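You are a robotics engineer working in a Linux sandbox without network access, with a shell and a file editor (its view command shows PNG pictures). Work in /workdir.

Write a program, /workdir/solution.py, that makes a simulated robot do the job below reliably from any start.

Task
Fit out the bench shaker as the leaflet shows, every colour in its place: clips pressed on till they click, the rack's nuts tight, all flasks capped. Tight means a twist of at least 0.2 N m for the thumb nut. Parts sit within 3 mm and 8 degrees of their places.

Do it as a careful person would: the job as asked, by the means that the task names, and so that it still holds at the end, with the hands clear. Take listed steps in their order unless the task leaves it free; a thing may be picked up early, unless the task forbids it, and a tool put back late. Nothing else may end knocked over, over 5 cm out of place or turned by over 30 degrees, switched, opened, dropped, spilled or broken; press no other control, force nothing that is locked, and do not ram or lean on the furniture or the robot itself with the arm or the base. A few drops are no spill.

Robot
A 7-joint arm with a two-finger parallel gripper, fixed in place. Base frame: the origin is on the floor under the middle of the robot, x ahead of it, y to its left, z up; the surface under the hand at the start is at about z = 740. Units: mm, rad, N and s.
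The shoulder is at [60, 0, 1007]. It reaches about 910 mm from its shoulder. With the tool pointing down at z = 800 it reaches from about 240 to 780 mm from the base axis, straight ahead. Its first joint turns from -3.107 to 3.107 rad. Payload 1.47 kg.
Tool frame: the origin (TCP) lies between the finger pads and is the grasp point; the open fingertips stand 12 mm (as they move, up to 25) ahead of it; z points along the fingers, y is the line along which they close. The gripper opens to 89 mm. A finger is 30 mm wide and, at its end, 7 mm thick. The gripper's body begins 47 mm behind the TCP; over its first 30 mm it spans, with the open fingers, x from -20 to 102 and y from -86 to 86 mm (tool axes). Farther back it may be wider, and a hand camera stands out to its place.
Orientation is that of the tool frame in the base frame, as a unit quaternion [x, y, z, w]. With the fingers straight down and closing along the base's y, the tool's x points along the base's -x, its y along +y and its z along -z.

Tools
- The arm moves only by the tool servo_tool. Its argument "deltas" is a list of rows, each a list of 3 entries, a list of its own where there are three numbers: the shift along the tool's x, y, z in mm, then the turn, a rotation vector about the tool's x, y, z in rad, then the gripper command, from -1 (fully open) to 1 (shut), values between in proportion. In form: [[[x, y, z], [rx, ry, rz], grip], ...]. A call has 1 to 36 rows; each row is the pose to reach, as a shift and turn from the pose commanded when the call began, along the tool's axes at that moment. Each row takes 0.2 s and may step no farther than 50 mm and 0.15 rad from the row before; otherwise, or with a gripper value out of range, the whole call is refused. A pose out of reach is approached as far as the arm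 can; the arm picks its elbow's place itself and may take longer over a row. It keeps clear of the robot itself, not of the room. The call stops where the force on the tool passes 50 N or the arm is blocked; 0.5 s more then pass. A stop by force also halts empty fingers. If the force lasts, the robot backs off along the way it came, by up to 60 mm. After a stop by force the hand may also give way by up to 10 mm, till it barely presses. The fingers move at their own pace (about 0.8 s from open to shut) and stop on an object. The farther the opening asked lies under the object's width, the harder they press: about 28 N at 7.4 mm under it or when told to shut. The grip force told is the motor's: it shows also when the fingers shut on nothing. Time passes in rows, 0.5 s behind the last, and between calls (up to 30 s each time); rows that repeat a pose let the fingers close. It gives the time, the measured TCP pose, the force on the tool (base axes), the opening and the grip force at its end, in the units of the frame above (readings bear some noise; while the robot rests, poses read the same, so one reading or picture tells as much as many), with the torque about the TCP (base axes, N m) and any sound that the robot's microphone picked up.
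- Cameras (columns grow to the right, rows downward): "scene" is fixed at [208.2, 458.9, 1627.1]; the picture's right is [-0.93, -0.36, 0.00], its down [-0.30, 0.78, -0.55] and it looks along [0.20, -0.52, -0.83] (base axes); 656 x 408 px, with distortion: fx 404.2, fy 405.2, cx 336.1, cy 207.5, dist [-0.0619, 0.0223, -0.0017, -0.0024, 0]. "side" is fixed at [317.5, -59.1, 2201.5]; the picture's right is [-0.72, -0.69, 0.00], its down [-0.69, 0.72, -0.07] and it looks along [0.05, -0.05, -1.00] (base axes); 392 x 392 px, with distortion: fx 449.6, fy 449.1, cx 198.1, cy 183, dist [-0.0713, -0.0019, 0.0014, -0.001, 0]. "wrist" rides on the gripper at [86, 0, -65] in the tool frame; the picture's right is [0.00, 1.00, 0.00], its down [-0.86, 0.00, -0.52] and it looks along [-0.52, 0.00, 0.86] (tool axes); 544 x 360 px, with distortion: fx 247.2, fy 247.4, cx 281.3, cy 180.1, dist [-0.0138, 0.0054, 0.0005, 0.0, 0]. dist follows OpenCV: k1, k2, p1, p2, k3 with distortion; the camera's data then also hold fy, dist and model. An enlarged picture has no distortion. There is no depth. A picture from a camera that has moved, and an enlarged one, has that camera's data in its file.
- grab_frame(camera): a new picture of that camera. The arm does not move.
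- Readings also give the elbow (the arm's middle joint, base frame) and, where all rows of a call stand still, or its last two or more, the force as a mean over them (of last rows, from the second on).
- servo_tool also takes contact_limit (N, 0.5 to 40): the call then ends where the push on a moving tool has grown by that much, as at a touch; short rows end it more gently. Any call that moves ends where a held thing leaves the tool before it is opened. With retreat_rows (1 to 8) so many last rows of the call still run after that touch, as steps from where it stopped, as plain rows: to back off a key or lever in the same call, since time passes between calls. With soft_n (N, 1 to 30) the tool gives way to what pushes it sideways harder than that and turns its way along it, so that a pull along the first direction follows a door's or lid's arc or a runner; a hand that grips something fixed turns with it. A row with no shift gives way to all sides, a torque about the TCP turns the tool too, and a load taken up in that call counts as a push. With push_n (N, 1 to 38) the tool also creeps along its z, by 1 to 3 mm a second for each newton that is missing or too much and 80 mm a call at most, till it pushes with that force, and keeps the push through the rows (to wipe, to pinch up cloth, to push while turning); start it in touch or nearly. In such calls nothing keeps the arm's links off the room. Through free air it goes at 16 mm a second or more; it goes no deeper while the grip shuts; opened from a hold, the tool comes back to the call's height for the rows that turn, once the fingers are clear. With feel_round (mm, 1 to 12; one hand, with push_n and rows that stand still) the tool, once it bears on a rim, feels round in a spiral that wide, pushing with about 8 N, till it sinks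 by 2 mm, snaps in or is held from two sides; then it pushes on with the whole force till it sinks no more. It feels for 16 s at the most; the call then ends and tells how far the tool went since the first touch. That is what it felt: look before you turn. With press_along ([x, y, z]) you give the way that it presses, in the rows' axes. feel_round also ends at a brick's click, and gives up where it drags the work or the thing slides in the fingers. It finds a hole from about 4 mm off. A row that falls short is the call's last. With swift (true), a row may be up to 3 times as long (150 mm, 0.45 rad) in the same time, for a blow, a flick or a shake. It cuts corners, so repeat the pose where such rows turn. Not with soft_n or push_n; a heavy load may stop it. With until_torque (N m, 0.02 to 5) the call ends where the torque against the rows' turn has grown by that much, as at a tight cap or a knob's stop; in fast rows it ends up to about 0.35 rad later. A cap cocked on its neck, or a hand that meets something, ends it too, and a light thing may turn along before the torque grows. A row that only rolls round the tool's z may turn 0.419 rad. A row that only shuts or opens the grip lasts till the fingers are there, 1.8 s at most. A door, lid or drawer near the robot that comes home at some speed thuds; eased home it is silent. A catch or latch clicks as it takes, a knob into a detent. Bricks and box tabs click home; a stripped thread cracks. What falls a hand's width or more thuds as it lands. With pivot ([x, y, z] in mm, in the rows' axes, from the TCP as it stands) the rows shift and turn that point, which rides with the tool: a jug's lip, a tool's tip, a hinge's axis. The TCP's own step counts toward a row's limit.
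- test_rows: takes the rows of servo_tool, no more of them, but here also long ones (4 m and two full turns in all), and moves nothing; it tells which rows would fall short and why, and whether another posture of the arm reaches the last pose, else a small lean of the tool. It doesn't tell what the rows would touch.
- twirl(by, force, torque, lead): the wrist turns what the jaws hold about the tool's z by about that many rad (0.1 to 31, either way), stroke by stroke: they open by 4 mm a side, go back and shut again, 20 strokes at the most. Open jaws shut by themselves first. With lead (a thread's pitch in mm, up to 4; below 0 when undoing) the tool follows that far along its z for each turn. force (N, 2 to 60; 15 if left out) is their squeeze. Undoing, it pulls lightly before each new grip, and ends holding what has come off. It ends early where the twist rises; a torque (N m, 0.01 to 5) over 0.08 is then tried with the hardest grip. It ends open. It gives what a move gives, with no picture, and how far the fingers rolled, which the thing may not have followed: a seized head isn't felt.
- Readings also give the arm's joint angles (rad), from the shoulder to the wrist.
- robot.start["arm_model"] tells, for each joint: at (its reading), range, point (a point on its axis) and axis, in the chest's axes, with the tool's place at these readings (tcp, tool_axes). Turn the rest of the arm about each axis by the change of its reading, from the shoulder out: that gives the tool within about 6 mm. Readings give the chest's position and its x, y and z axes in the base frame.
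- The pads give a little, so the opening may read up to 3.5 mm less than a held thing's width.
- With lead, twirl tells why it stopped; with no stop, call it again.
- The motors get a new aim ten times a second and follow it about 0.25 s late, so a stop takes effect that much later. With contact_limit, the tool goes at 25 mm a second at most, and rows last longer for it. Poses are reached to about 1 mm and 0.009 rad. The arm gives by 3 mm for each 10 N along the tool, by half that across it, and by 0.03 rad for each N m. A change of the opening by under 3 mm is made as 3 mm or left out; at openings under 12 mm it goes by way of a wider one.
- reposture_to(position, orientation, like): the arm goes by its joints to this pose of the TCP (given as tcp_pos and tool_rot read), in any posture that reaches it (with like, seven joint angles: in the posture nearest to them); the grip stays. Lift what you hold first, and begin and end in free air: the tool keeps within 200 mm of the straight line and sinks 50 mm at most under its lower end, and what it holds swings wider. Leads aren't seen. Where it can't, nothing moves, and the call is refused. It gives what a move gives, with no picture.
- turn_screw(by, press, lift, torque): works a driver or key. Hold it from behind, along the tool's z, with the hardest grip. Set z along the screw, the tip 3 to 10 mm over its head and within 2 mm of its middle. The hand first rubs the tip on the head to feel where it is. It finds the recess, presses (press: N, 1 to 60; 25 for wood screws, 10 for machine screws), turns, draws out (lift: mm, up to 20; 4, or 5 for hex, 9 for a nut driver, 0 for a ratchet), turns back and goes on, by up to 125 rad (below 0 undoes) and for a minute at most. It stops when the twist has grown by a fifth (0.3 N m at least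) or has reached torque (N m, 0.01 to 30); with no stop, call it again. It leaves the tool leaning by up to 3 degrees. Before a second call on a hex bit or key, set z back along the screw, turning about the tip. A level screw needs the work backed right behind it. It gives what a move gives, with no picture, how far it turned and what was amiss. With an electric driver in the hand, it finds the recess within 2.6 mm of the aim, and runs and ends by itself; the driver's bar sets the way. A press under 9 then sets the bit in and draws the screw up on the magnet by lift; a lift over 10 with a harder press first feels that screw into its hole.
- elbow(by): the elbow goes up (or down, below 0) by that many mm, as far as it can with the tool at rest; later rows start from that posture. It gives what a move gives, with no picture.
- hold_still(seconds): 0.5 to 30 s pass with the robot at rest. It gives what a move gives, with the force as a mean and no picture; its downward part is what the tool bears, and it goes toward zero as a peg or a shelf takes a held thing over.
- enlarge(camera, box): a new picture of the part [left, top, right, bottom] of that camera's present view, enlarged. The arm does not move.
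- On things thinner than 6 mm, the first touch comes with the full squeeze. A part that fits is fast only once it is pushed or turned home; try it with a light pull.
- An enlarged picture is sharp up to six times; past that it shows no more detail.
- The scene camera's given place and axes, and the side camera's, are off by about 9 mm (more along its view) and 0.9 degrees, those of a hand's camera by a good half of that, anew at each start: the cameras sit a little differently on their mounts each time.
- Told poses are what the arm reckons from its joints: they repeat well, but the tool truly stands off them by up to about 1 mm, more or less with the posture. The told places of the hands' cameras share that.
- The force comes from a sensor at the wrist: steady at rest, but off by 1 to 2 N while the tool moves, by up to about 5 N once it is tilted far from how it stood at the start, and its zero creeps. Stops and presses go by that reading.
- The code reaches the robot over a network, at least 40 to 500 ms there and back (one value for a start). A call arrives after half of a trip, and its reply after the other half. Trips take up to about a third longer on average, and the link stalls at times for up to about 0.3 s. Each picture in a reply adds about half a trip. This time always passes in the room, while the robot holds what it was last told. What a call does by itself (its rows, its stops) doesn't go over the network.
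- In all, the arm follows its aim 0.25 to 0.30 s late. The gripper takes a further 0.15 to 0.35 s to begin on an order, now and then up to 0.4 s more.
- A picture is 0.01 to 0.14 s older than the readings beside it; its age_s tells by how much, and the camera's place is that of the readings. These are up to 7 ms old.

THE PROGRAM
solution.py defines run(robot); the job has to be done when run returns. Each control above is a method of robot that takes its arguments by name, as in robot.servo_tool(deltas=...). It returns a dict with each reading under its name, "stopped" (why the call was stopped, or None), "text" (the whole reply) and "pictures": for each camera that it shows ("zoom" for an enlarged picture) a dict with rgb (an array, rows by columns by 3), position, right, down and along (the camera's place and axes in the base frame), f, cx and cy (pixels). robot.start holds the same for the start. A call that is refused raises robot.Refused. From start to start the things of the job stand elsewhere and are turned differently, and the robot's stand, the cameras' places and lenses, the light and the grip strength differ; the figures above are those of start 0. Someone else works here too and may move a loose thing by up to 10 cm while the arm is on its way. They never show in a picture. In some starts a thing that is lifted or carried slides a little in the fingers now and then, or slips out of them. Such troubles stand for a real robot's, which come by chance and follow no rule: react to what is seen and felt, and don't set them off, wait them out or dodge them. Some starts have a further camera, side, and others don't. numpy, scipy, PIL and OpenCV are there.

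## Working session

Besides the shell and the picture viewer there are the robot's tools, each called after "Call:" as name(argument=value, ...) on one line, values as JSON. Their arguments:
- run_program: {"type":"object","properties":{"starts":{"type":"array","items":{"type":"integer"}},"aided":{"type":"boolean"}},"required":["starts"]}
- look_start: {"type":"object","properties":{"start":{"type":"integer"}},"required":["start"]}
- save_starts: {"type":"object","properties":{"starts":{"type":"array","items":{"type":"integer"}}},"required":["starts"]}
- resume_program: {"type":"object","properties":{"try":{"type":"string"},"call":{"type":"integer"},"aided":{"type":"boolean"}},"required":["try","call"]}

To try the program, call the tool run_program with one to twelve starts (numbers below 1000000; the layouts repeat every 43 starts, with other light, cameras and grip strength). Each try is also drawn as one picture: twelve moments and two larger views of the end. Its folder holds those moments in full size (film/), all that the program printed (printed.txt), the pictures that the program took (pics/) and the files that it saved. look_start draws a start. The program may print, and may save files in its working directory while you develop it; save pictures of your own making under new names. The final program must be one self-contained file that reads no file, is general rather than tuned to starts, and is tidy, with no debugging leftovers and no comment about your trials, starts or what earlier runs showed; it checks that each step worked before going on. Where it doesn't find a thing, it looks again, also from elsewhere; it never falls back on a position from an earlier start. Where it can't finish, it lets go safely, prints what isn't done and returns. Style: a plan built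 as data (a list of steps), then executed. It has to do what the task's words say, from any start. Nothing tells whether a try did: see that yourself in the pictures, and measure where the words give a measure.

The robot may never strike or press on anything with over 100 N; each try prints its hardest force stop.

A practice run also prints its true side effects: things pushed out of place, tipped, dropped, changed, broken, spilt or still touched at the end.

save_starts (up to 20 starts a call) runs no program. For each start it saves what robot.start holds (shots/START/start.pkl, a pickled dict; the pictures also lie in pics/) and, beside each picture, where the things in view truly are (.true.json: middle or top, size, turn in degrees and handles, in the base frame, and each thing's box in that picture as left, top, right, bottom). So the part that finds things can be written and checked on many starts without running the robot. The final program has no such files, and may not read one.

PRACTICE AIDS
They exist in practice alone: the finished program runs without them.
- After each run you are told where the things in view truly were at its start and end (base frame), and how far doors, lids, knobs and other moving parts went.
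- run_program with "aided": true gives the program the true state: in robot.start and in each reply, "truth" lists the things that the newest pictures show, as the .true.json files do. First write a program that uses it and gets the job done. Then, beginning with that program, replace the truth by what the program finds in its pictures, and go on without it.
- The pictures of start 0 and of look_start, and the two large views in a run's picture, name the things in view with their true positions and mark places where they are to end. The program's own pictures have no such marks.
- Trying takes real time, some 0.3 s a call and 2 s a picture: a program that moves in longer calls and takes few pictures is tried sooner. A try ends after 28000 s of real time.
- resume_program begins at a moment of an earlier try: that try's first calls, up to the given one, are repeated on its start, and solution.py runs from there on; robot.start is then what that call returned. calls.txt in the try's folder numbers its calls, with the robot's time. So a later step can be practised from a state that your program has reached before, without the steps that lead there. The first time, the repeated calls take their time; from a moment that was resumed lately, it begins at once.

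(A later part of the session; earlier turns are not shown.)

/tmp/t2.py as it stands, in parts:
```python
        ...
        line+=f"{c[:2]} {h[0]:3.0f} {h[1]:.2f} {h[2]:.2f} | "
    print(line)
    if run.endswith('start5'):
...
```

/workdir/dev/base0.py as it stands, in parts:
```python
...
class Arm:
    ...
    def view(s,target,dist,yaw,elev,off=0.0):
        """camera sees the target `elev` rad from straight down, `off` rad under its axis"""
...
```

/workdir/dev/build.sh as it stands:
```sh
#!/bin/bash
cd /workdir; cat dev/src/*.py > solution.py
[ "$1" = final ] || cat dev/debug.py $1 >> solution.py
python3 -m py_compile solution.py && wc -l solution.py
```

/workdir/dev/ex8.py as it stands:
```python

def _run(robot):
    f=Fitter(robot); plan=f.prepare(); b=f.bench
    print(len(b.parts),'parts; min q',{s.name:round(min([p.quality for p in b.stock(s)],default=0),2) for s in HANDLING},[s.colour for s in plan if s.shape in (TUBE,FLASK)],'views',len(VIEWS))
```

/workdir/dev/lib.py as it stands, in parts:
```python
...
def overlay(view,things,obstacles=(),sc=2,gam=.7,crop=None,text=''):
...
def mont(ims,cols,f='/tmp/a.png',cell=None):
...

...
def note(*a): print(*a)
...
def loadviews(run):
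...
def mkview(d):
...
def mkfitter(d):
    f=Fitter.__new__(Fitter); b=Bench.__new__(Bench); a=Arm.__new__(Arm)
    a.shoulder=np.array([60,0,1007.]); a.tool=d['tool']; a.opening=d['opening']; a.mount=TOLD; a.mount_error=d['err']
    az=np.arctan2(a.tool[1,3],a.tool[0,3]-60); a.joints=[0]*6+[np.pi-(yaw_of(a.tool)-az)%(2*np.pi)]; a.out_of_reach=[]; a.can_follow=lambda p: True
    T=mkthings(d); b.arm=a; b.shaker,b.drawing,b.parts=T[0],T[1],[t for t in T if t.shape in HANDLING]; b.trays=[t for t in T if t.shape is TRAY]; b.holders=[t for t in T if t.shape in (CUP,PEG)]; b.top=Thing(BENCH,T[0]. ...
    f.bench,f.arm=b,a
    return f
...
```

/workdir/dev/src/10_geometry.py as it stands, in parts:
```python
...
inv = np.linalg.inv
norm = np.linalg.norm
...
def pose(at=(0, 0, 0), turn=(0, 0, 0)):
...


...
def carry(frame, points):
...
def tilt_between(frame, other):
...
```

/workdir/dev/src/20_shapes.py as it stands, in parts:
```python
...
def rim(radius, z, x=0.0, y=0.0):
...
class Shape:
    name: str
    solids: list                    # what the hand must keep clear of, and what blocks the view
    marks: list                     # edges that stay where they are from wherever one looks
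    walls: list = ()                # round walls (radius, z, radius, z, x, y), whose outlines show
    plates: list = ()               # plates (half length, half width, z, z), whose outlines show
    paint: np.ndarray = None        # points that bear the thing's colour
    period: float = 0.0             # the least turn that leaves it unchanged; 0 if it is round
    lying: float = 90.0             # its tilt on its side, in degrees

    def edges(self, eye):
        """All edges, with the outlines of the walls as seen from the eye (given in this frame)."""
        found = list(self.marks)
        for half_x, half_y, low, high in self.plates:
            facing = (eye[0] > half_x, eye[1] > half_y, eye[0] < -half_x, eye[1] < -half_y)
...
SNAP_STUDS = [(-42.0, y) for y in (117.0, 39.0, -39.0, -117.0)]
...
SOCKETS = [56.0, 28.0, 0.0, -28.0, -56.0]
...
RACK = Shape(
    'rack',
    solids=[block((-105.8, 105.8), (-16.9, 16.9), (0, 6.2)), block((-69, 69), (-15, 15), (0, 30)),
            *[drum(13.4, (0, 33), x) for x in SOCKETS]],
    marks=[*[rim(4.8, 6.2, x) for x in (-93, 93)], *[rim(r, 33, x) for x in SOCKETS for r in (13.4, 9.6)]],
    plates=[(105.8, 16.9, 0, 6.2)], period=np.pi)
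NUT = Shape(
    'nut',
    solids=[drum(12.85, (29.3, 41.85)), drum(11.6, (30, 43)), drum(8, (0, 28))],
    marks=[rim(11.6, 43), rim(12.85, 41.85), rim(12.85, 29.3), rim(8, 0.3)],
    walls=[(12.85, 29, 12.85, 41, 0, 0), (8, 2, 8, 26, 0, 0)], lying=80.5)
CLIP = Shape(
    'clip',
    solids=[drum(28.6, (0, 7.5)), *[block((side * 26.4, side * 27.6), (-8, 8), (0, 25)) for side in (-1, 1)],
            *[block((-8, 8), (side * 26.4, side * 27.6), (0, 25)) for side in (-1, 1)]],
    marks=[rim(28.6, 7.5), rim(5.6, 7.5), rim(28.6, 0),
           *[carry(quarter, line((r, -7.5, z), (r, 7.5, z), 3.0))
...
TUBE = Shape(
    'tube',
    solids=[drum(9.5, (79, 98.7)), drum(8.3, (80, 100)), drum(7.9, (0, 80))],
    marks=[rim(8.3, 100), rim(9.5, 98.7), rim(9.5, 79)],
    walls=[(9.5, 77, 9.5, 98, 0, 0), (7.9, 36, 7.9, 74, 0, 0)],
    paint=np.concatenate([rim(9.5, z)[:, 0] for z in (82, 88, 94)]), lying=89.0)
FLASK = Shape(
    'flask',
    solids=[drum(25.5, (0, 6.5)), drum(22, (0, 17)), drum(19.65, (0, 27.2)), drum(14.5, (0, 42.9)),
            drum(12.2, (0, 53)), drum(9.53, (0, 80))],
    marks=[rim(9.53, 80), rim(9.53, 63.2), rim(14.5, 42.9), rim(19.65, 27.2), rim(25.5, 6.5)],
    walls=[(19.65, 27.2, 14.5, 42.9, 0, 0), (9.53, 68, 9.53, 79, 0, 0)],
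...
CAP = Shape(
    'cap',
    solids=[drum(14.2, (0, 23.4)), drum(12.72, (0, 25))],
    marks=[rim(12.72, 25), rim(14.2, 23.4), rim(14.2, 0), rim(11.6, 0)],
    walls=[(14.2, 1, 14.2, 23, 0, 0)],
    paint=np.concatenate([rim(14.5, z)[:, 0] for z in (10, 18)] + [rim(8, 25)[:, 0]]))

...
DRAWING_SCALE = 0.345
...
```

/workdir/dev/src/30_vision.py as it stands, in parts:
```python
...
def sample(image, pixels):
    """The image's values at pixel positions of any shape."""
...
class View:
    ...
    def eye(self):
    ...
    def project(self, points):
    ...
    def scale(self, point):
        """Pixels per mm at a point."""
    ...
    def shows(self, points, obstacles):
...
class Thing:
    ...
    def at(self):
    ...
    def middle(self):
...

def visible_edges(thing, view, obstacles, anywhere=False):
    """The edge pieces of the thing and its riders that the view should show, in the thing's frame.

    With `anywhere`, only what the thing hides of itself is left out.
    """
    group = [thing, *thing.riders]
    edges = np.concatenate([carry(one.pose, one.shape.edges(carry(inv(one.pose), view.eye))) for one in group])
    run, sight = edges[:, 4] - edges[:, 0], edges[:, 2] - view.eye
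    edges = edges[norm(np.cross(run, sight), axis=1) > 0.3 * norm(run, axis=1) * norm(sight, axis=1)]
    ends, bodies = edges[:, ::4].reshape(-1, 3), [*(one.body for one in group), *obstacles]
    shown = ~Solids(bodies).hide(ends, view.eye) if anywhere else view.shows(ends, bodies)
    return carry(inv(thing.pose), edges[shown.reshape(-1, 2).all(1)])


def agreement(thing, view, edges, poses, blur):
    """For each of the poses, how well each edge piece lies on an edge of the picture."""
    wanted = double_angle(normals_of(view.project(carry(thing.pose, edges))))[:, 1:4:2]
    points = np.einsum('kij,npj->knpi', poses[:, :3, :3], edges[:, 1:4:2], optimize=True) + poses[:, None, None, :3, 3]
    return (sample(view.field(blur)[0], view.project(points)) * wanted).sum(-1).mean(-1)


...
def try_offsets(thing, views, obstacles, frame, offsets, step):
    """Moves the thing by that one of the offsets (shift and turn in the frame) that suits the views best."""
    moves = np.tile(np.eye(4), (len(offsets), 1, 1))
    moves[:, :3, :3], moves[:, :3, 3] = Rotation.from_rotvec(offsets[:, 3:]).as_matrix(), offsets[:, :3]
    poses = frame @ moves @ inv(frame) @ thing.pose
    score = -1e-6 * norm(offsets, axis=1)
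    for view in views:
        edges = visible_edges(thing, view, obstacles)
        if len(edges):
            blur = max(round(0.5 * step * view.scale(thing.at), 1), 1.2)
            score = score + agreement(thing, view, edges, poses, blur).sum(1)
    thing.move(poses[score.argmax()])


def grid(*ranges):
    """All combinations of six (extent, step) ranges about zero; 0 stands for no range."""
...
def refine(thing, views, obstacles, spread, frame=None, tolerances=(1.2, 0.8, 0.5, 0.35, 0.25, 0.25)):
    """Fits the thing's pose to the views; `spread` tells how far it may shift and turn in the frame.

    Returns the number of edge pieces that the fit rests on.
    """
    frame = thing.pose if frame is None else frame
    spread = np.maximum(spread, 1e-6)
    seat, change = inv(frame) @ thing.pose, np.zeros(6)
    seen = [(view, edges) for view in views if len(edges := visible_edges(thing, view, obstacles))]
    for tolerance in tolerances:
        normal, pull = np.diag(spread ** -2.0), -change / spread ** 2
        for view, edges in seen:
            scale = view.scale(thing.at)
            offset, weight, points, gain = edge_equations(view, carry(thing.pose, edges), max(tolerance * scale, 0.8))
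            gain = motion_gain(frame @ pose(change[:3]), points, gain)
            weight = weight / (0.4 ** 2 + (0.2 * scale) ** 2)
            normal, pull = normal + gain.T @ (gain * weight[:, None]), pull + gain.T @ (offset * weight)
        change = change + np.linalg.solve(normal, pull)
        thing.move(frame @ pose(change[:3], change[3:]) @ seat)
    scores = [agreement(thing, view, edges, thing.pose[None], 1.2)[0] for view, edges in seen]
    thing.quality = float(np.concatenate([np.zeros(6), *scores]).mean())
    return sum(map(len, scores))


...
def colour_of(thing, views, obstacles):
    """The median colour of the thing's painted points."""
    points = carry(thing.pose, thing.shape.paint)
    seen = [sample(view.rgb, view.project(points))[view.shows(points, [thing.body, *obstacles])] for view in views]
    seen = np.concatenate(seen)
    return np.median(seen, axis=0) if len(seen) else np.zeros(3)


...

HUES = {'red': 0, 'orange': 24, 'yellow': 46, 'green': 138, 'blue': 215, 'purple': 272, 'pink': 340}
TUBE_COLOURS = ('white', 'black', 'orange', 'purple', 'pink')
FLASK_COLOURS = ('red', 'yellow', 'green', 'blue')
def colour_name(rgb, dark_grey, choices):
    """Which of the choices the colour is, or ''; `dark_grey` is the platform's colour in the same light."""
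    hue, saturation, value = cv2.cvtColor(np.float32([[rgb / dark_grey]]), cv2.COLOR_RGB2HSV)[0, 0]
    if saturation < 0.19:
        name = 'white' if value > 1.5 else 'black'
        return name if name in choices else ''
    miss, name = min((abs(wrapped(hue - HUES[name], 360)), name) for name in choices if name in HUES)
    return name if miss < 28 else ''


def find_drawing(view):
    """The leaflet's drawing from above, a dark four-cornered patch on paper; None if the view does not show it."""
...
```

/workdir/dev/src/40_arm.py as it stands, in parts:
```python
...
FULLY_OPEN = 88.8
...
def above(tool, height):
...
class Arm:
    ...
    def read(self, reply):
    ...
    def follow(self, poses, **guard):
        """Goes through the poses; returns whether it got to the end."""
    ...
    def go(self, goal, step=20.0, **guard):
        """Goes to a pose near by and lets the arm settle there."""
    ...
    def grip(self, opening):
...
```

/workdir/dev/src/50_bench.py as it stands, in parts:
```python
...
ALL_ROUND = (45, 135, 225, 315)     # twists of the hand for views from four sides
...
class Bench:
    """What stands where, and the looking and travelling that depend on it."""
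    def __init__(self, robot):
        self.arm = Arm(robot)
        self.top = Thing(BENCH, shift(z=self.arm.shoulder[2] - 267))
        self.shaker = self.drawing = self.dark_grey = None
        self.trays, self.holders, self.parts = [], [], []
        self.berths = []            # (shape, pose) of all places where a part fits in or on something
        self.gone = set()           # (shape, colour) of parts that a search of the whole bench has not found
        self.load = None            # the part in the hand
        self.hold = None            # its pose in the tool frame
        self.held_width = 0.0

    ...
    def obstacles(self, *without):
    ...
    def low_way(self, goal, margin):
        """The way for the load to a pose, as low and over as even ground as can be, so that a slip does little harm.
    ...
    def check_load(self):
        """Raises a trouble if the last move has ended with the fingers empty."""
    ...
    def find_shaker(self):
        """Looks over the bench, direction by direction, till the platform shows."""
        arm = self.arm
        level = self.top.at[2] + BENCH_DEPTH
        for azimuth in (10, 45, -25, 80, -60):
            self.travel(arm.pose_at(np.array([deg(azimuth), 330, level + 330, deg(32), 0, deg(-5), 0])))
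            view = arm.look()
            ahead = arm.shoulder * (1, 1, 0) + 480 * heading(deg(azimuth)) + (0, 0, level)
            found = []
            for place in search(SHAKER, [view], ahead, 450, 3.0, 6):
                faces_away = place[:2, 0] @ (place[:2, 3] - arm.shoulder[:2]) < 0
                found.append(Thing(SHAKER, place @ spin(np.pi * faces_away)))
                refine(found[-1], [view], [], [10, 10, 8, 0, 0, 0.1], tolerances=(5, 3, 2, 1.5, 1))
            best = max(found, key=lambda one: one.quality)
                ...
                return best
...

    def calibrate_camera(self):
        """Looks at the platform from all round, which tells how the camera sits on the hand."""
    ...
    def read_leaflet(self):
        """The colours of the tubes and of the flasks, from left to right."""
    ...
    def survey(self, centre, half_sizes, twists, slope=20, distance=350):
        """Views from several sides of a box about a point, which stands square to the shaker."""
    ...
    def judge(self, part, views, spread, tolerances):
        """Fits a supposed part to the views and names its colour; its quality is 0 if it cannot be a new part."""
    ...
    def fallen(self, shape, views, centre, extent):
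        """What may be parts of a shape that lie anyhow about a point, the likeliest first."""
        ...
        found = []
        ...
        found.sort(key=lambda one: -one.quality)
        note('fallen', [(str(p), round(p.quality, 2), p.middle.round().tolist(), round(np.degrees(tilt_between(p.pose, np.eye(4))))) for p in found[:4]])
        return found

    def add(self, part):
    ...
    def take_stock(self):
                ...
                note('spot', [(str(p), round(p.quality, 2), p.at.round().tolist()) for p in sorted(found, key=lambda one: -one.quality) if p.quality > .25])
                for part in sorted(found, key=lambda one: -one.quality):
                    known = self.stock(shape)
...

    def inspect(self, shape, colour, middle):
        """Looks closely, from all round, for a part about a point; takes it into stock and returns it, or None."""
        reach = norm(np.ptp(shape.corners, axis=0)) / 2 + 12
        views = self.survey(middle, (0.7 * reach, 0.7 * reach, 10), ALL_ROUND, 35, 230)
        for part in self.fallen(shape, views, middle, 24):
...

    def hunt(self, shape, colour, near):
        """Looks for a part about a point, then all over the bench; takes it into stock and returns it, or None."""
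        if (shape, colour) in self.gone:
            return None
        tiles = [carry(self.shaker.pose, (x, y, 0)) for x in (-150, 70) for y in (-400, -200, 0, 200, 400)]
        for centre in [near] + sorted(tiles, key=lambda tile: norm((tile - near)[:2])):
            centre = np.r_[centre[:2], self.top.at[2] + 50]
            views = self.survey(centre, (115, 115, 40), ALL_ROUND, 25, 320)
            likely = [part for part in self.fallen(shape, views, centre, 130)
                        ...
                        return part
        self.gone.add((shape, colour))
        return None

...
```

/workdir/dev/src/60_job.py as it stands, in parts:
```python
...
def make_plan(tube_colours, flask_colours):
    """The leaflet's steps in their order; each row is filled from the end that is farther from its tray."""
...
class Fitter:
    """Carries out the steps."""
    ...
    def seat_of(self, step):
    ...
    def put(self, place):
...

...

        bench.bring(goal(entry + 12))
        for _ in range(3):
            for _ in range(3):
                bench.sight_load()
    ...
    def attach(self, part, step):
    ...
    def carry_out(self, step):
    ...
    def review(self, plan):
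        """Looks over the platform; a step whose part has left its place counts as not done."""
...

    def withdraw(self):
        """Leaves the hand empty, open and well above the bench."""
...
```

View /tmp/a.png

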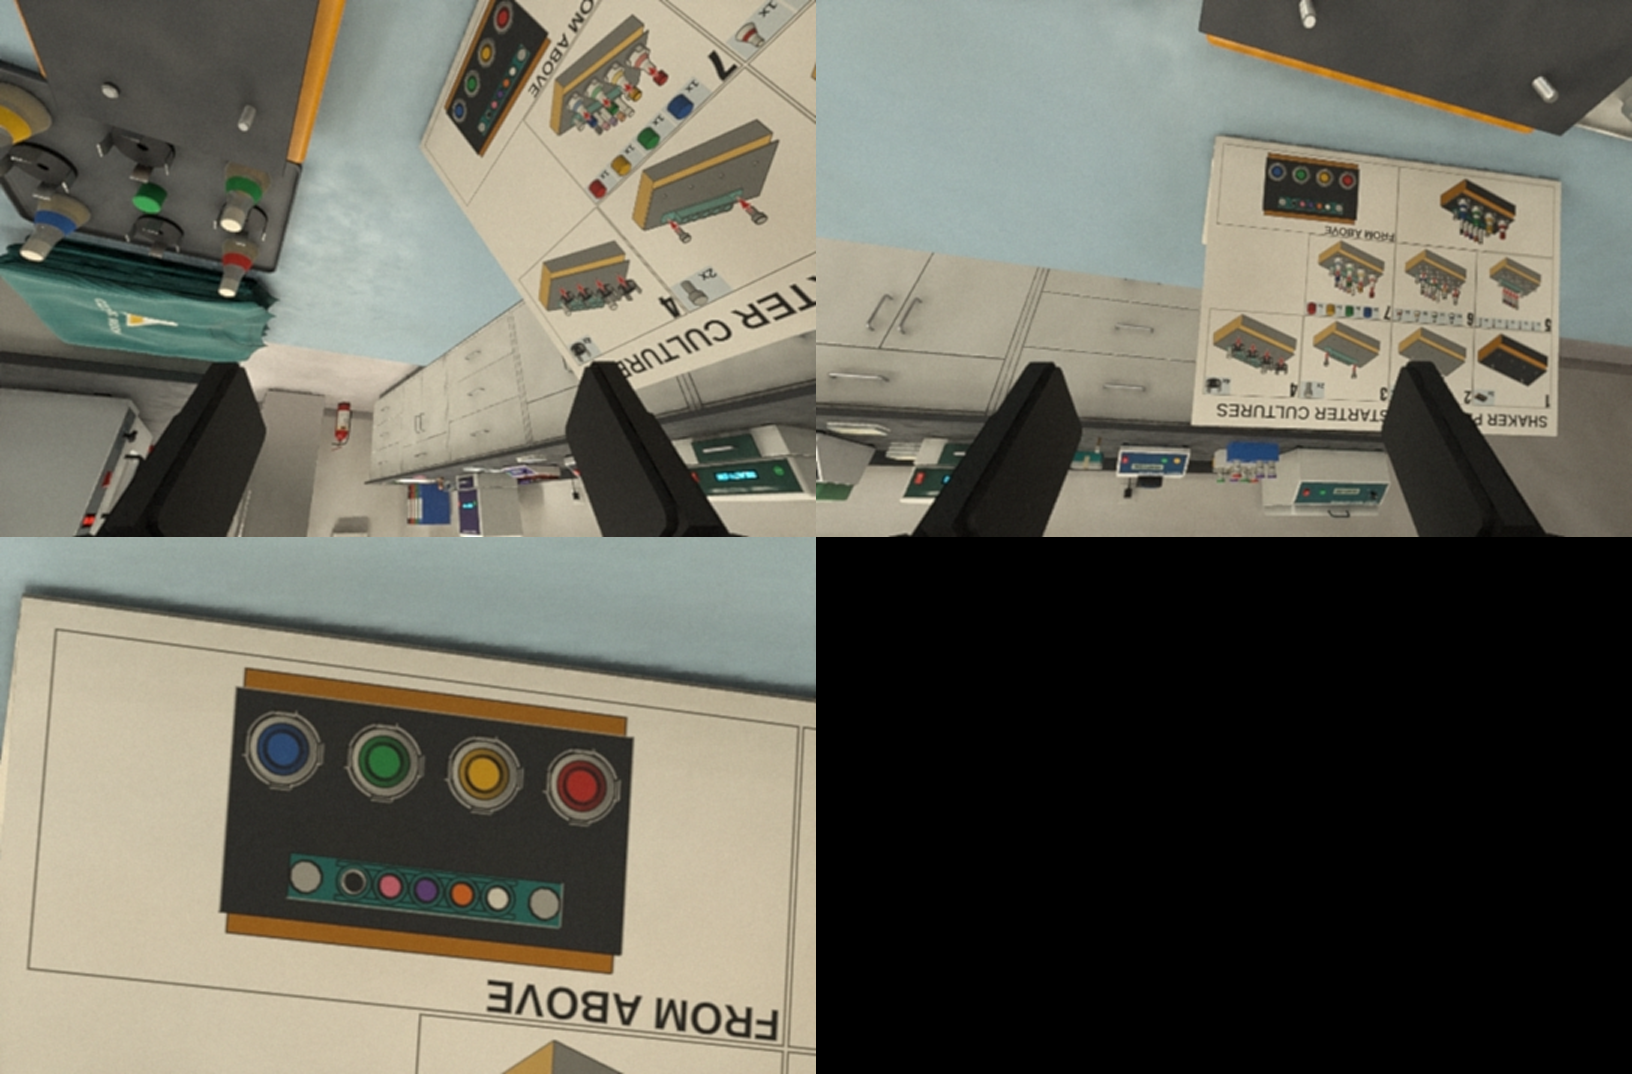

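```bash
cd /workdir && sed -i 's/line+=/txt+=/; s/line=f/txt=f/; s/print(line)/print(txt)/' /tmp/t2.py && python3 /tmp/t2.py
```

```text
start45 g[52 51 49] wh  41 0.06 2.69 | bl  38 0.10 1.17 | or  23 0.54 2.26 | pu 274 0.26 1.84 | pi 345 0.28 2.48 | 
start47 g[42 40 40] wh  49 0.07 2.71 | bl  68 0.07 1.18 | or  20 0.51 2.29 | pu 257 0.27 1.78 | pi 349 0.32 2.50 | 
_start5 g[60 59 55] wh  38 0.08 2.18 | bl  26 0.10 1.07 | or  22 0.53 2.01 | pu 268 0.26 1.58 | pi 352 0.30 2.11 | 
start50 g[53 51 50] wh  46 0.08 2.64 | bl  82 0.06 1.18 | or  25 0.53 2.33 | pu 264 0.20 1.77 | pi 350 0.33 2.53 | 
start51 g[47 47 47] wh  36 0.10 2.71 | bl  46 0.08 1.05 | or  19 0.52 2.23 | pu 264 0.27 1.70 | pi 349 0.35 2.51 | 
start52 g[44 45 48] wh  44 0.10 3.07 | bl  66 0.09 1.37 | or  22 0.52 2.77 | pu 270 0.21 2.02 | pi 350 0.36 2.99 | 
start54 g[44 43 42] wh  47 0.08 2.81 | bl  71 0.09 1.19 | or  21 0.51 2.41 | pu 262 0.28 1.98 | pi 349 0.30 2.59 | 
start55 g[46 45 46] wh  48 0.08 2.72 | bl  52 0.10 1.33 | or  21 0.55 2.42 | pu 256 0.22 1.88 | pi 350 0.30 2.55 | 
start56 g[40 41 42] wh  39 0.10 2.85 | bl  38 0.11 1.12 | or  22 0.56 2.38 | pu 268 0.28 1.81 | pi 354 0.32 2.57 | 
start57 g[48 48 46] wh  39 0.08 2.64 | bl  72 0.09 0.86 | or  28 0.60 2.11 | pu 266 0.24 1.70 | pi 349 0.29 2.35 | 
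start59 g[52 52 52] wh  41 0.08 2.79 | bl  47 0.07 1.11 | or  20 0.58 2.46 | pu 271 0.25 1.89 | pi 347 0.33 2.56 | 
start60 g[40 42 43] wh  33 0.12 3.04 | bl  64 0.08 1.20 | or  23 0.56 2.71 | pu 259 0.26 1.92 | pi 352 0.39 2.84 | 
```

View /tmp/a.png

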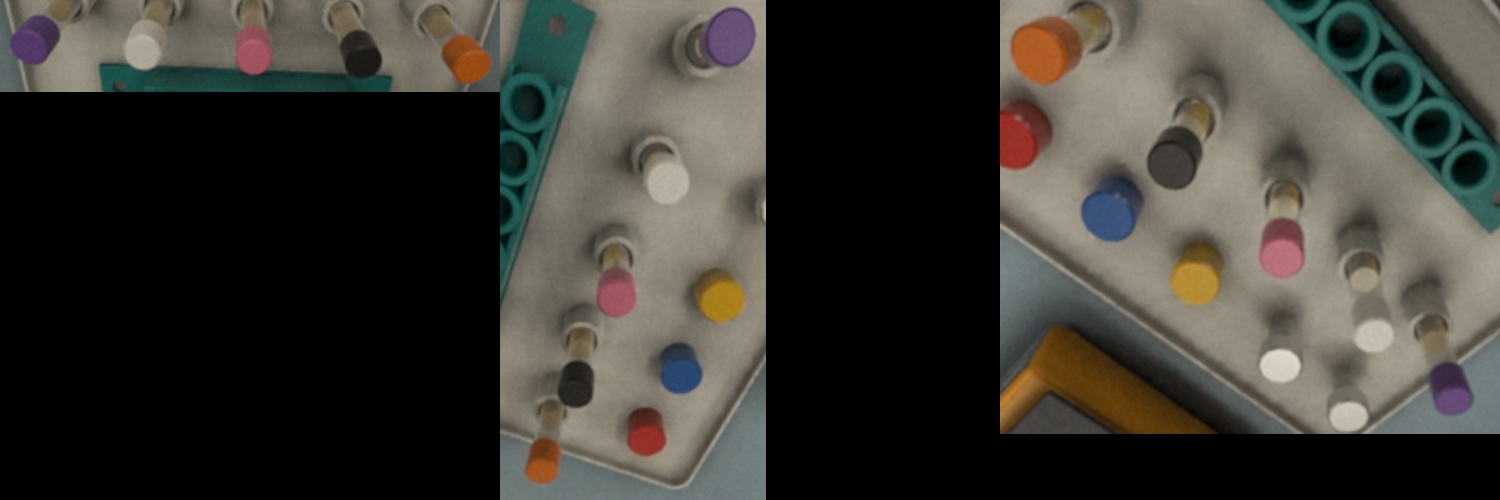

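```bash
cd /workdir && python3 - <<'E'
p='dev/src/20_shapes.py'; s=open(p).read()
s=s.replace("paint=np.concatenate([rim(9.5, z)[:, 0] for z in (82, 88, 94)]), lying=89.0)","paint=np.concatenate([rim(4, z)[:, 0] for z in (87, 94)]), lying=89.0)")
s=s.replace("paint=np.concatenate([rim(14.5, z)[:, 0] for z in (10, 18)] + [rim(8, 25)[:, 0]]))","paint=np.concatenate([rim(9, z)[:, 0] for z in (5, 20)]))")
s=s.replace("# points that bear the thing's colour","# points on or in it at which a picture shows its colour")
open(p,'w').write(s)
p='dev/src/30_vision.py'; s=open(p).read()
s=s.replace("[view.shows(points, [thing.body, *obstacles])] for view in views]","[view.shows(points, obstacles)] for view in views]")
open(p,'w').write(s)
E
cat > /tmp/t2.py <<'E'
exec(open('/workdir/dev/lib.py').read())
def hsv(rgb,g): return cv2.cvtColor(np.float32([[rgb/g]]),cv2.COLOR_RGB2HSV)[0,0]
out={}
for run in sorted(glob.glob('/workdir/runs/018_*')):
    V=loadviews(run.split('/')[-1]); S=[d for d in V if d['by'].startswith('survey')]; g=S[0]['grey']
    views=[mkview(d) for d in S]
    T={}
    for d in V:
        for t in d['truth'] or []: T[t['name']]=t
    for sh,nm,cols in ((TUBE,'culture tube',TUBE_COLOURS),(FLASK,'taped flask',FLASK_COLOURS),(CAP,'slip cap',FLASK_COLOURS)):
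      for c in cols:
        t=T[c+' '+nm]; th=Thing(sh,pose(np.array(t['centre'])-sh.middle))
        vs=views[:3] if sh is FLASK or c=='green' else views[3:]
        refine(th,vs,[],[2,2,1,0,0,0])
        out.setdefault((sh.name,c),[]).append(hsv(colour_of(th,vs,[]),g))
    d=[d for d in V if d['by'].startswith('read_leaf')][-1]; view=mkview(d); drawing=find_drawing(view)
    def ink(x, y, radius):
        points = carry(drawing.pose, DRAWING_SCALE * rim(radius, 0, x, y)[:, 0])
        return np.median(sample(view.rgb, view.project(points)), axis=0)
    paper=ink(0,-190,8)
    for c,y in zip(('white','orange','purple','pink','black'),SOCKETS): out.setdefault(('ink',c),[]).append(hsv(ink(52,y,3),paper/3.5))
    for c,(x,y) in zip(FLASK_COLOURS,SNAP_STUDS): out.setdefault(('ink',c),[]).append(hsv(ink(x,y,7),paper/3.5))
    out.setdefault('drawing q',[]).append([drawing.quality])
for k,v in out.items(): print(k,np.min(v,0).round(2),np.max(v,0).round(2))
E
python3 /tmp/t2.py
```

```text
('tube', 'white') [37.35  0.04  2.99] [52.2   0.08  3.84]
('tube', 'black') [18.08  0.02  0.68] [345.4    0.07   1.19]
('tube', 'orange') [22.03  0.74  2.57] [25.73  0.83  3.37]
('tube', 'purple') [264.83   0.39   2.02] [270.48   0.47   2.43]
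('tube', 'pink') [344.55   0.42   2.67] [346.96   0.48   3.62]
('flask', 'red') [3.08 0.64 1.64] [5.86 0.77 2.22]
('flask', 'yellow') [42.65  0.69  2.02] [48.    0.81  2.54]
('flask', 'green') [134.67   0.55   1.39] [143.17   0.63   1.81]
('flask', 'blue') [207.15   0.5    1.36] [218.36   0.62   1.83]
('cap', 'red') [2.97 0.67 2.38] [4.07 0.76 3.08]
('cap', 'yellow') [42.27  0.79  2.78] [44.42  0.83  3.58]
('cap', 'green') [136.77   0.58   2.04] [137.92   0.64   2.5 ]
('cap', 'blue') [217.16   0.58   2.03] [221.5    0.68   2.64]
('ink', 'white') [28.46  0.01  2.93] [226.84   0.04   3.21]
('ink', 'orange') [20.9   0.71  2.81] [23.63  0.81  2.98]
('ink', 'purple') [258.43   0.45   1.91] [264.5    0.52   2.03]
('ink', 'pink') [340.74   0.41   2.81] [344.38   0.48   2.99]
('ink', 'black') [128.05   0.02   0.61] [263.44   0.07   0.69]
('ink', 'red') [1.45 0.7  2.14] [2.7  0.74 2.48]
('ink', 'yellow') [42.44  0.77  2.58] [43.75  0.83  2.91]
('ink', 'green') [139.09   0.6    1.74] [140.52   0.67   1.89]
('ink', 'blue') [216.99   0.64   2.1 ] [219.61   0.7    2.19]
drawing q [0.85] [0.92]
```

```bash
cd /workdir && python3 - <<'E'
p='dev/src/30_vision.py'; s=open(p).read()
s=s.replace("HUES = {'red': 0, 'orange': 24, 'yellow': 46, 'green': 138, 'blue': 215, 'purple': 272, 'pink': 340}","HUES = {'red': 3, 'orange': 23, 'yellow': 44, 'green': 138, 'blue': 216, 'purple': 266, 'pink': 345}")
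s=s.replace("if saturation < 0.19:","if saturation < 0.21:").replace("'white' if value > 1.5","'white' if value > 1.7")
open(p,'w').write(s)
open('dev/ex9.py','w').write('''
def _run(robot):
    f=Fitter(robot); b=f.bench; a=f.arm
    a.grip_command=1.0; a.go(above(a.tool,120)); a.grip(FULLY_OPEN)
    b.shaker=b.find_shaker(); b.calibrate_camera(); plan=make_plan(*b.read_leaflet())
    b.berths=[(s.shape,f.seat_of(s)) for s in plan if s.action=='mount']
    r=Thing(RACK,f.seat_of(plan[0])); b.parts.append(r); f.attach(r,plan[0])
    b.inspect(NUT,'',np.array([597.,-293,831]))
''')
E
dev/build.sh dev/ex9.py; sed -n 90,95p runs/017_start15/calls.txt
```

```text
1902 solution.py
90 256.1 s servo_tool
91 263.4 s servo_tool
92 264.7 s servo_tool
93 266.2 s servo_tool
94 269.7 s servo_tool
95 271.9 s servo_tool
```

Call:
resume_program(try="017_start15", call=93, aided=true)

```text
start 15: the program ran to its end; ended at 387 s after 50 calls; force stops 0; side effects: none; picture: runs/019_start15/film.png
truly, at the start (base frame, mm): shaker tube rack middle [500.0, 187.0, 760.0], turned 0.0 degrees; white culture tube middle [556.0, 115.0, 794.0], turned -90.0 degrees; orange culture tube middle [388.0, 115.0, 794.0], turned -90.0 degrees; purple culture tube middle [612.0, 115.0, 794.0], turned -90.0 degrees; pink culture tube middle [500.0, 115.0, 794.0], turned -90.0 degrees; black culture tube middle [444.0, 115.0, 794.0], turned -90.0 degrees; red taped flask middle [587.0, -593.0, 784.0], turned -90.0 degrees; red slip cap middle [384.0, 43.0, 756.0], turned -90.0 degrees; yellow taped flask middle [377.0, -438.0, 784.0], turned -90.0 degrees; yellow slip cap middle [498.0, 43.0, 756.0], turned -90.0 degrees; green taped flask middle [587.0, -437.0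, 784.0], turned -90.0 degrees; green slip cap middle [482.0, -516.0, 756.0], turned -90.0 degrees; blue taped flask middle [377.0, -594.0, 784.0], turned -90.0 degrees; blue slip cap middle [441.0, 43.0, 756.0], turned -90.0 degrees; thumb nut middle [562.0, 43.0, 765.0], turned -90.0 degrees; thumb nut middle [618.0, 43.0, 765.0], turned -90.0 degrees
truly, at the end (base frame, mm): shaker tube rack middle [611.0, -201.0, 830.0], turned 90.0 degrees; white culture tube middle [556.0, 115.0, 794.0], turned -90.0 degrees; orange culture tube middle [388.0, 115.0, 794.0], turned -90.0 degrees; purple culture tube middle [612.0, 115.0, 794.0], turned -90.0 degrees; pink culture tube middle [500.0, 115.0, 794.0], turned -90.0 degrees; black culture tube middle [444.0, 115.0, 794.0], turned -90.0 degrees; red taped flask middle [587.0, -593.0, 784.0], turned -90.0 degrees; red slip cap middle [384.0, 43.0, 756.0], turned -90.0 degrees; yellow taped flask middle [377.0, -438.0, 784.0], turned -90.0 degrees; yellow slip cap middle [498.0, 43.0, 756.0], turned -90.0 degrees; green taped flask middle [587.0, -437.0, 784.0], turned -90.0 degrees; green slip cap middle [482.0, -516.0, 756.0], turned -90.0 degrees; blue taped flask middle [377.0, -594.0, 784.0], turned -90.0 degrees; blue slip cap middle [441.0, 43.0, 756.0], turned -90.0 degrees; thumb nut middle [562.0, 43.0, 765.0], turned -90.0 degrees; thumb nut middle [598.0, -293.0, 832.0], turned -173.0 degrees
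```

```bash
cd /workdir && tail -4 runs/019_start15/log.txt | cut -c1-250; cat > /tmp/t3.py <<'E'
exec(open('/workdir/dev/lib.py').read())
V=loadviews('019_start15'); S=V[-4:]; views=[mkview(d) for d in S]; b=mkfitter(S[-1]).bench
print([ (t['centre'],t['tilt']) for t in S[-1]['truth'] if 'nut' in t['name']])
F=b.fallen(NUT,views,np.array([597.,-293,831]),24)
mont([overlay(v,[F[0]],b.obstacles(),sc=1.3) for v in views],2)
E
python3 /tmp/t3.py
```

```text
[0 #1 v-1]     grab_frame {'camera': 'wrist'}   None F None op None []
[386 #50 v15] fallen [('nut', 0.34, [596.0, -293.0, 832.0], 85), ('nut', 0.21, [619.0, -277.0, 850.0], 90), ('nut', 0.2, [573.0, -305.0, 826.0], 83), ('nut', 0.19, [597.0, -306.0, 828.0], 93)]
[386 #50 v15] end; cpu 19 views 16
[([562.0, 43.0, 765.0], 0), ([598.0, -293.0, 832.0], 90)]
fallen [('nut', 0.34, [596.0, -293.0, 832.0], 85), ('nut', 0.21, [619.0, -277.0, 850.0], 90), ('nut', 0.2, [573.0, -305.0, 826.0], 83), ('nut', 0.19, [597.0, -306.0, 828.0], 93)]
```

View /tmp/a.png

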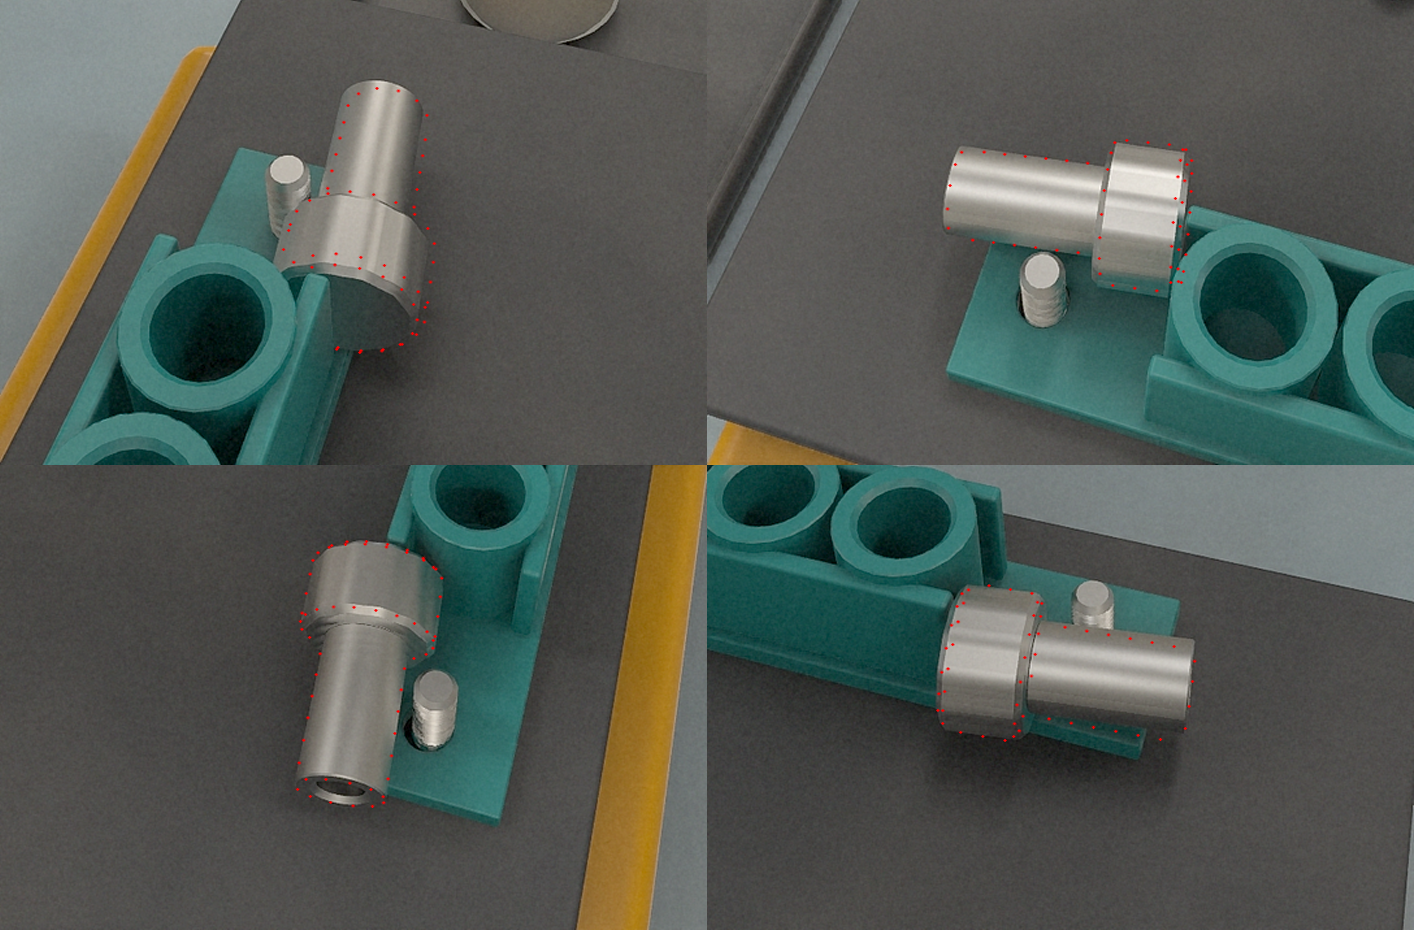

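```bash
cd /workdir && python3 - <<'E'
p='dev/src/30_vision.py'; s=open(p).read()
s=s.replace("""    scores = [agreement(thing, view, edges, thing.pose[None], 1.2)[0] for view, edges in seen]
""","""    scores = [agreement(thing, view, edges, thing.pose[None], 0.5 * (len(views) > 1))[0] for view, edges in seen]
""")
s=s.replace('''def agreement(thing, view, edges, poses, blur):
    """For each of the poses, how well each edge piece lies on an edge of the picture."""
''','''def agreement(thing, view, edges, poses, slack):
    """For each of the poses, how well each edge piece lies on an edge of the picture, give or take the slack."""
    blur = max(round(slack * view.scale(thing.at), 1), 1.2)
''')
s=s.replace("""            blur = max(round(0.5 * step * view.scale(thing.at), 1), 1.2)
            score = score + agreement(thing, view, edges, poses, blur).sum(1)
""","""            score = score + agreement(thing, view, edges, poses, step / 2).sum(1)
""")
open(p,'w').write(s)
E
cat > /tmp/t3.py <<'E'
exec(open('/workdir/dev/lib.py').read())
V=loadviews('019_start15'); S=V[-4:]; views=[mkview(d) for d in S]; b=mkfitter(S[-1]).bench
t=time.time(); F=b.fallen(NUT,views,np.array([597.,-293,831]),24); print(time.time()-t)
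def ds(p): return round(p.quality,2),p.middle.round(1),np.degrees(tilt_between(p.pose,np.eye(4))).round(1)
p=F[0]
for tol in ((2, 1.2, 0.8, 0.5, 0.35, 0.25),(1.2,1,.8,.6,.5,.4),(.8,.6,.5,.4,.4)):
  t=time.time()
  for turn in ((0,0,0),(.1,0,0),(-.1,0,0),(0,.1,0),(0,-.1,0)):
    q=Thing(NUT,p.pose@pose(NUT.middle,turn)@pose(-NUT.middle)); b.judge(q,views,[3,3,3,.15,.15,0],tol); print(turn,ds(q))
  print(time.time()-t)
q=Thing(NUT,p.pose); t=time.time()
for sc in (1,.6,.3):
    off=np.random.default_rng(0).normal(size=(400,6))*np.array([1.2,1.2,1.2,.07,.07,0])*sc; off[0]=0
    try_offsets(q,views,b.obstacles(),q.pose@pose(NUT.middle),off,1.5*sc+.3); print(ds(q))
b.judge(q,views,[3,3,3,.15,.15,0],(.6,.5,.4,.3)); print(ds(q),time.time()-t)
mont([overlay(v,[q],b.obstacles(),sc=1.3) for v in views],2)
E
python3 /tmp/t3.py
```

```text
fallen [('nut', 0.46, [596.0, -293.0, 832.0], 85), ('nut', 0.26, [619.0, -277.0, 850.0], 90), ('nut', 0.24, [597.0, -306.0, 828.0], 93), ('nut', 0.23, [597.0, -295.0, 841.0], 116)]
3.9002633094787598
(0, 0, 0) (0.57, array([ 596.9, -293.2,  832.1]), np.float64(90.0))
(0.1, 0, 0) (0.57, array([ 596.9, -292.9,  831.9]), np.float64(88.1))
(-0.1, 0, 0) (0.54, array([ 597. , -293.1,  832.2]), np.float64(89.4))
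(0, 0.1, 0) (0.6, array([ 596.9, -293.1,  832.1]), np.float64(90.5))
(0, -0.1, 0) (0.47, array([ 596.8, -292.9,  831.9]), np.float64(84.7))
0.1343212127685547
(0, 0, 0) (0.57, array([ 596.9, -293.1,  832.2]), np.float64(89.9))
(0.1, 0, 0) (0.55, array([ 596.9, -292.9,  832.1]), np.float64(87.9))
(-0.1, 0, 0) (0.51, array([ 596.9, -293. ,  832.4]), np.float64(88.0))
(0, 0.1, 0) (0.61, array([ 597. , -293. ,  832.2]), np.float64(90.3))
(0, -0.1, 0) (0.43, array([ 596.8, -292.8,  831.9]), np.float64(83.5))
0.1254901885986328
(0, 0, 0) (0.54, array([ 596.8, -292.9,  832.1]), np.float64(88.1))
(0.1, 0, 0) (0.49, array([ 596.8, -293. ,  832. ]), np.float64(86.8))
(-0.1, 0, 0) (0.39, array([ 596.7, -292.9,  832.2]), np.float64(85.4))
(0, 0.1, 0) (0.6, array([ 596.9, -293. ,  832.2]), np.float64(90.3))
(0, -0.1, 0) (0.36, array([ 596.6, -292.9,  831.7]), np.float64(82.2))
0.09902572631835938
(0.0, array([ 597.3, -292.9,  831.4]), np.float64(88.3))
(0.0, array([ 597.1, -293.3,  831.7]), np.float64(90.3))
(0.0, array([ 597.1, -293.1,  832. ]), np.float64(90.7))
(0.61, array([ 597. , -293.1,  832.1]), np.float64(90.6)) 0.2428297996520996
```

```bash
cd /workdir && python3 - <<'E'
p='dev/src/50_bench.py'; s=open(p).read()
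old=s[s.index("        found = []\n        for part in [Thing(shape, place) for place in places]:"):s.index("        note('fallen'")]
new='''        spread = [3, 3, 3, 0.15, 0.15, 0.15 * bool(shape.period)]

        def best_of(place, offsets):
            fits = [self.judge(Thing(shape, place @ pose(shape.middle, turn) @ pose(-shape.middle)), views, spread)
                    for turn in offsets[:, 3:]]
            return by_quality(fits)[0]

        own_turns = grid(0, 0, 0, 0, 0, (shape.period / 2.5, shape.period / 5) if shape is CLIP else 0)
        found = by_quality(best_of(place, own_turns) for place in places)[:6]
        found = by_quality(best_of(part.pose, grid(0, 0, 0, (0.1, 0.1), (0.1, 0.1), 0)) for part in found)
'''
print(old)
E
grep -h " load " runs/01[67]*/log.txt | awk '{for(i=1;i<=NF;i++) if($i=="q") {if($(i+2)>$(i+1)+0.06 || $(i+1)<0.45) print}}' | cut -c1-200; grep -h review runs/017*/log.txt | awk '{print $5,$6,$7}' | sort | awk '{k=$1" "$2; if(!(k in m)) m[k]=$3; x[k]=$3} END{for(k in m) print k,m[k],x[k]}' | sort -k2
```

```text
        found = []
        for part in [Thing(shape, place) for place in places]:
            if shape.period:
                turns = grid(0, 0, 0, 0, 0, (shape.period / 2, 0.05))
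                try_offsets(part, views, self.obstacles(), part.pose, turns, 2.0)
            found.append(self.judge(part, views, [3, 3, 3, 0.15, 0.15, 0.15 * bool(shape.period)],
                                    (2, 1.2, 0.8, 0.5, 0.35, 0.25)))
        found.sort(key=lambda one: -one.quality)

[1325 #441 v114] load blue flask q 0.55 0.79 (array([ 1.4, -0.3,  0.1]), array([-0.2,  0.5,  0. ])) (array([-1.1, -0.2,  5. ]), array([0.1, 1.1, 0. ]))
[445 #110 v30] load nut q 0.3 0.58 (array([ 0.4,  0.3, -0. ]), array([-0.2,  1.5,  0. ])) (array([-0.3,  0.5,  2.3]), array([ 0.1, -0.2,  0. ]))
[701 #171 v43] load clip q 0.64 0.71 (array([0.2, 0.1, 0. ]), array([-0. , -0.1,  0. ])) (array([0. , 0.1, 0.4]), array([-0. ,  0.2,  0.1]))
[1562 #511 v150] load clip q 0.49 0.67 (array([-0.2,  0.2, -1. ]), array([ 0. , -0.5,  0. ])) (array([ 0.9, -0.1, -3.1]), array([-0.1,  0.5, -0. ]))
[837 #205 v51] load clip q 0.28 0.67 (array([0.5, 0.3, 0.2]), array([-0. , -0.1,  0.1])) (array([-0. ,  0.2, -6.3]), array([-0.1,  0.4,  0. ]))
[952 #261 v66] load clip q 0.47 0.77 (array([-1.3,  0. , -0.2]), array([ 0. , -0.1,  0.1])) (array([ 0.5,  0.2, -3.3]), array([ 0.1,  0.2, -0. ]))
[1073 #321 v78] load clip q 0.68 0.79 (array([0.1, 0. , 0.4]), array([-0. ,  1. , -0.1])) (array([0.1, 0.1, 1.3]), array([ 0. , -0. ,  0.1]))
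[174 #61 v18] load rack q 0.64 0.8 (array([-0. ,  0. ,  0.1]), array([-0.1,  0.9,  0.1])) (array([-0.1, -0. ,  0.8]), array([-0.1,  2.2,  0.2]))
green cap 0.71 0.78
yellow cap 0.76 0.84
red cap 0.77 0.81
blue cap 0.8 0.85
blue flask 0.66 0.78
red flask 0.71 0.83
green flask 0.75 0.86
yellow flask 0.82 0.89
black tube 0.51 0.65
purple tube 0.68 0.79
orange tube 0.75 0.85
pink tube 0.78 0.85
white tube 0.79 0.85
```

```bash
cd /workdir && python3 - <<'E'
p='dev/src/50_bench.py'; s=open(p).read()
old=s[s.index("        found = []\n        for part in [Thing(shape, place) for place in places]:"):s.index("        note('fallen'")]
new='''
        def fitted(place, turn=(0, 0, 0)):
            part = Thing(shape, place @ pose(shape.middle, turn) @ pose(-shape.middle))
            return self.judge(part, views, [3, 3, 3, 0.15, 0.15, 0.15 * bool(shape.period)], (2, 1.2, 0.8, 0.6, 0.5, 0.35))

        guesses = [Thing(shape, place) for place in places]
        for guess in guesses * bool(shape.period):
            try_offsets(guess, views, self.obstacles(), guess.pose, grid(0, 0, 0, 0, 0, (shape.period / 2, 0.05)), 2.0)
        nudges = grid(0, 0, 0, (0.1, 0.1), (0.1, 0.1), 0)[:, 3:]
        found = best_first(fitted(guess.pose) for guess in guesses)[:6]
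        found = best_first(best_first(fitted(part.pose, turn) for turn in nudges)[0] for part in found)
'''
s=s.replace(old,new)
s=s.replace("for part in sorted(found, key=lambda one: -one.quality):","for part in best_first(found):")
s=s.replace("self.gone = set()           # (shape, colour) of parts that a search of the whole bench has not found","self.vain_hunts = []        # (shape, colour) for each search of the whole bench that has found nothing")
s=s.replace("if (shape, colour) in self.gone:","if self.vain_hunts.count((shape, colour)) >= 2:").replace("self.gone.add((shape, colour))","self.vain_hunts.append((shape, colour))")
s=s.replace("""        tiles = [carry(self.shaker.pose, (x, y, 0)) for x in (-150, 70) for y in (-400, -200, 0, 200, 400)]
""","""        twists, slope = ((80, 150, 210, 280), 10) if (shape, colour) in self.vain_hunts else (ALL_ROUND, 25)
        tiles = [carry(self.shaker.pose, (x, y, 0)) for x in (-150, 70) for y in (-400, -200, 0, 200, 400)]
""").replace("views = self.survey(centre, (115, 115, 40), ALL_ROUND, 25, 320)","views = self.survey(centre, (115, 115, 40), twists, slope, 320)")
s=s.replace("reach = norm(np.ptp(shape.corners, axis=0)) / 2 + 12\n        views = self.survey(middle, (0.7 * reach, 0.7 * reach, 10), ALL_ROUND, 35, 230)","reach = 0.35 * norm(np.ptp(shape.corners, axis=0)) + 15\n        views = self.survey(middle, (reach, reach, 10), ALL_ROUND, 35, 230)")
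open(p,'w').write(s)
p='dev/src/30_vision.py'; s=open(p).read()
s=s.replace('''def visible_edges(''','''def best_first(things):
    return sorted(things, key=lambda thing: -thing.quality)


def visible_edges(''',1)
open(p,'w').write(s)
p='dev/src/60_job.py'; s=open(p).read()
old=s[s.index("        for _ in range(3):\n            for step in plan:"):s.index("    def withdraw")]
new='''        left = plan
        for _ in range(3):
            self.bench.vain_hunts.clear()
            for step in left:
                if step.after is None or step.after.done:
                    self.carry_out(step)
            self.review(plan)
            before, left = left, [step for step in plan if not step.done]
            if left in ([], before):
                break

'''
s=s.replace(old,new)
open(p,'w').write(s)
p='dev/lib.py'; s=open(p).read(); s=s.replace("b.gone=set()","b.vain_hunts=[]"); open(p,'w').write(s)
open('dev/ex10.py','w').write('''
# lets go of parts at random moments of the carry, to exercise the recovery
DROPS={RACK:.4,NUT:.6,CLIP:.3,TUBE:.5,FLASK:.5,CAP:.5}
_bring=Bench.bring
def bring(self,goal):
    rng=STATE.setdefault('rng',np.random.default_rng(int(abs(self.shaker.at.sum())*1e4)))
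    a=self.arm; key=str(self.load); n=STATE.setdefault('drops',{})
    if n.get(key,0)<(1 if self.load.colour or self.load.shape is RACK else 2) and rng.random()<DROPS[self.load.shape]:
        poses=self.low_way(goal,12); k=int(rng.uniform(.1,1)*len(poses))
        if a.follow(poses[:k+1],contact_limit=5):
            n[key]=n.get(key,0)+1; note('DROP',key,k,len(poses),(inv(self.shaker.pose)@a.tool@self.hold)[:3,3])
            a.grip(self.held_width+8); a.follow([above(a.tool,15),above(a.tool,30)]); a.grip(0); self.hold=inv(a.tool)@above(a.tool,-30)@self.hold
        self.check_load()
    _bring(self,goal)
Bench.bring=bring
_hunt=Bench.hunt
def hunt(self,shape,colour,near):
    r=_hunt(self,shape,colour,near)
    if r is None: raise RuntimeError(f'NOT FOUND {colour} {shape.name}')
    return r
Bench.hunt=hunt
_print=print
def print(*a,**k):
    if k or 'slipped out' not in str(a[0]): _print(*a,**k)
''')
E
python3 /tmp/t3.py 2>&1 | head -2; dev/build.sh dev/ex10.py; rm -rf runs/01[23]_*
```

```text
fallen [('nut', 0.61, [597.0, -293.0, 832.0], 90), ('nut', 0.29, [598.0, -295.0, 840.0], 115), ('nut', 0.27, [619.0, -276.0, 850.0], 85), ('nut', 0.25, [597.0, -306.0, 828.0], 96)]
4.985472917556763
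1928 solution.py
```

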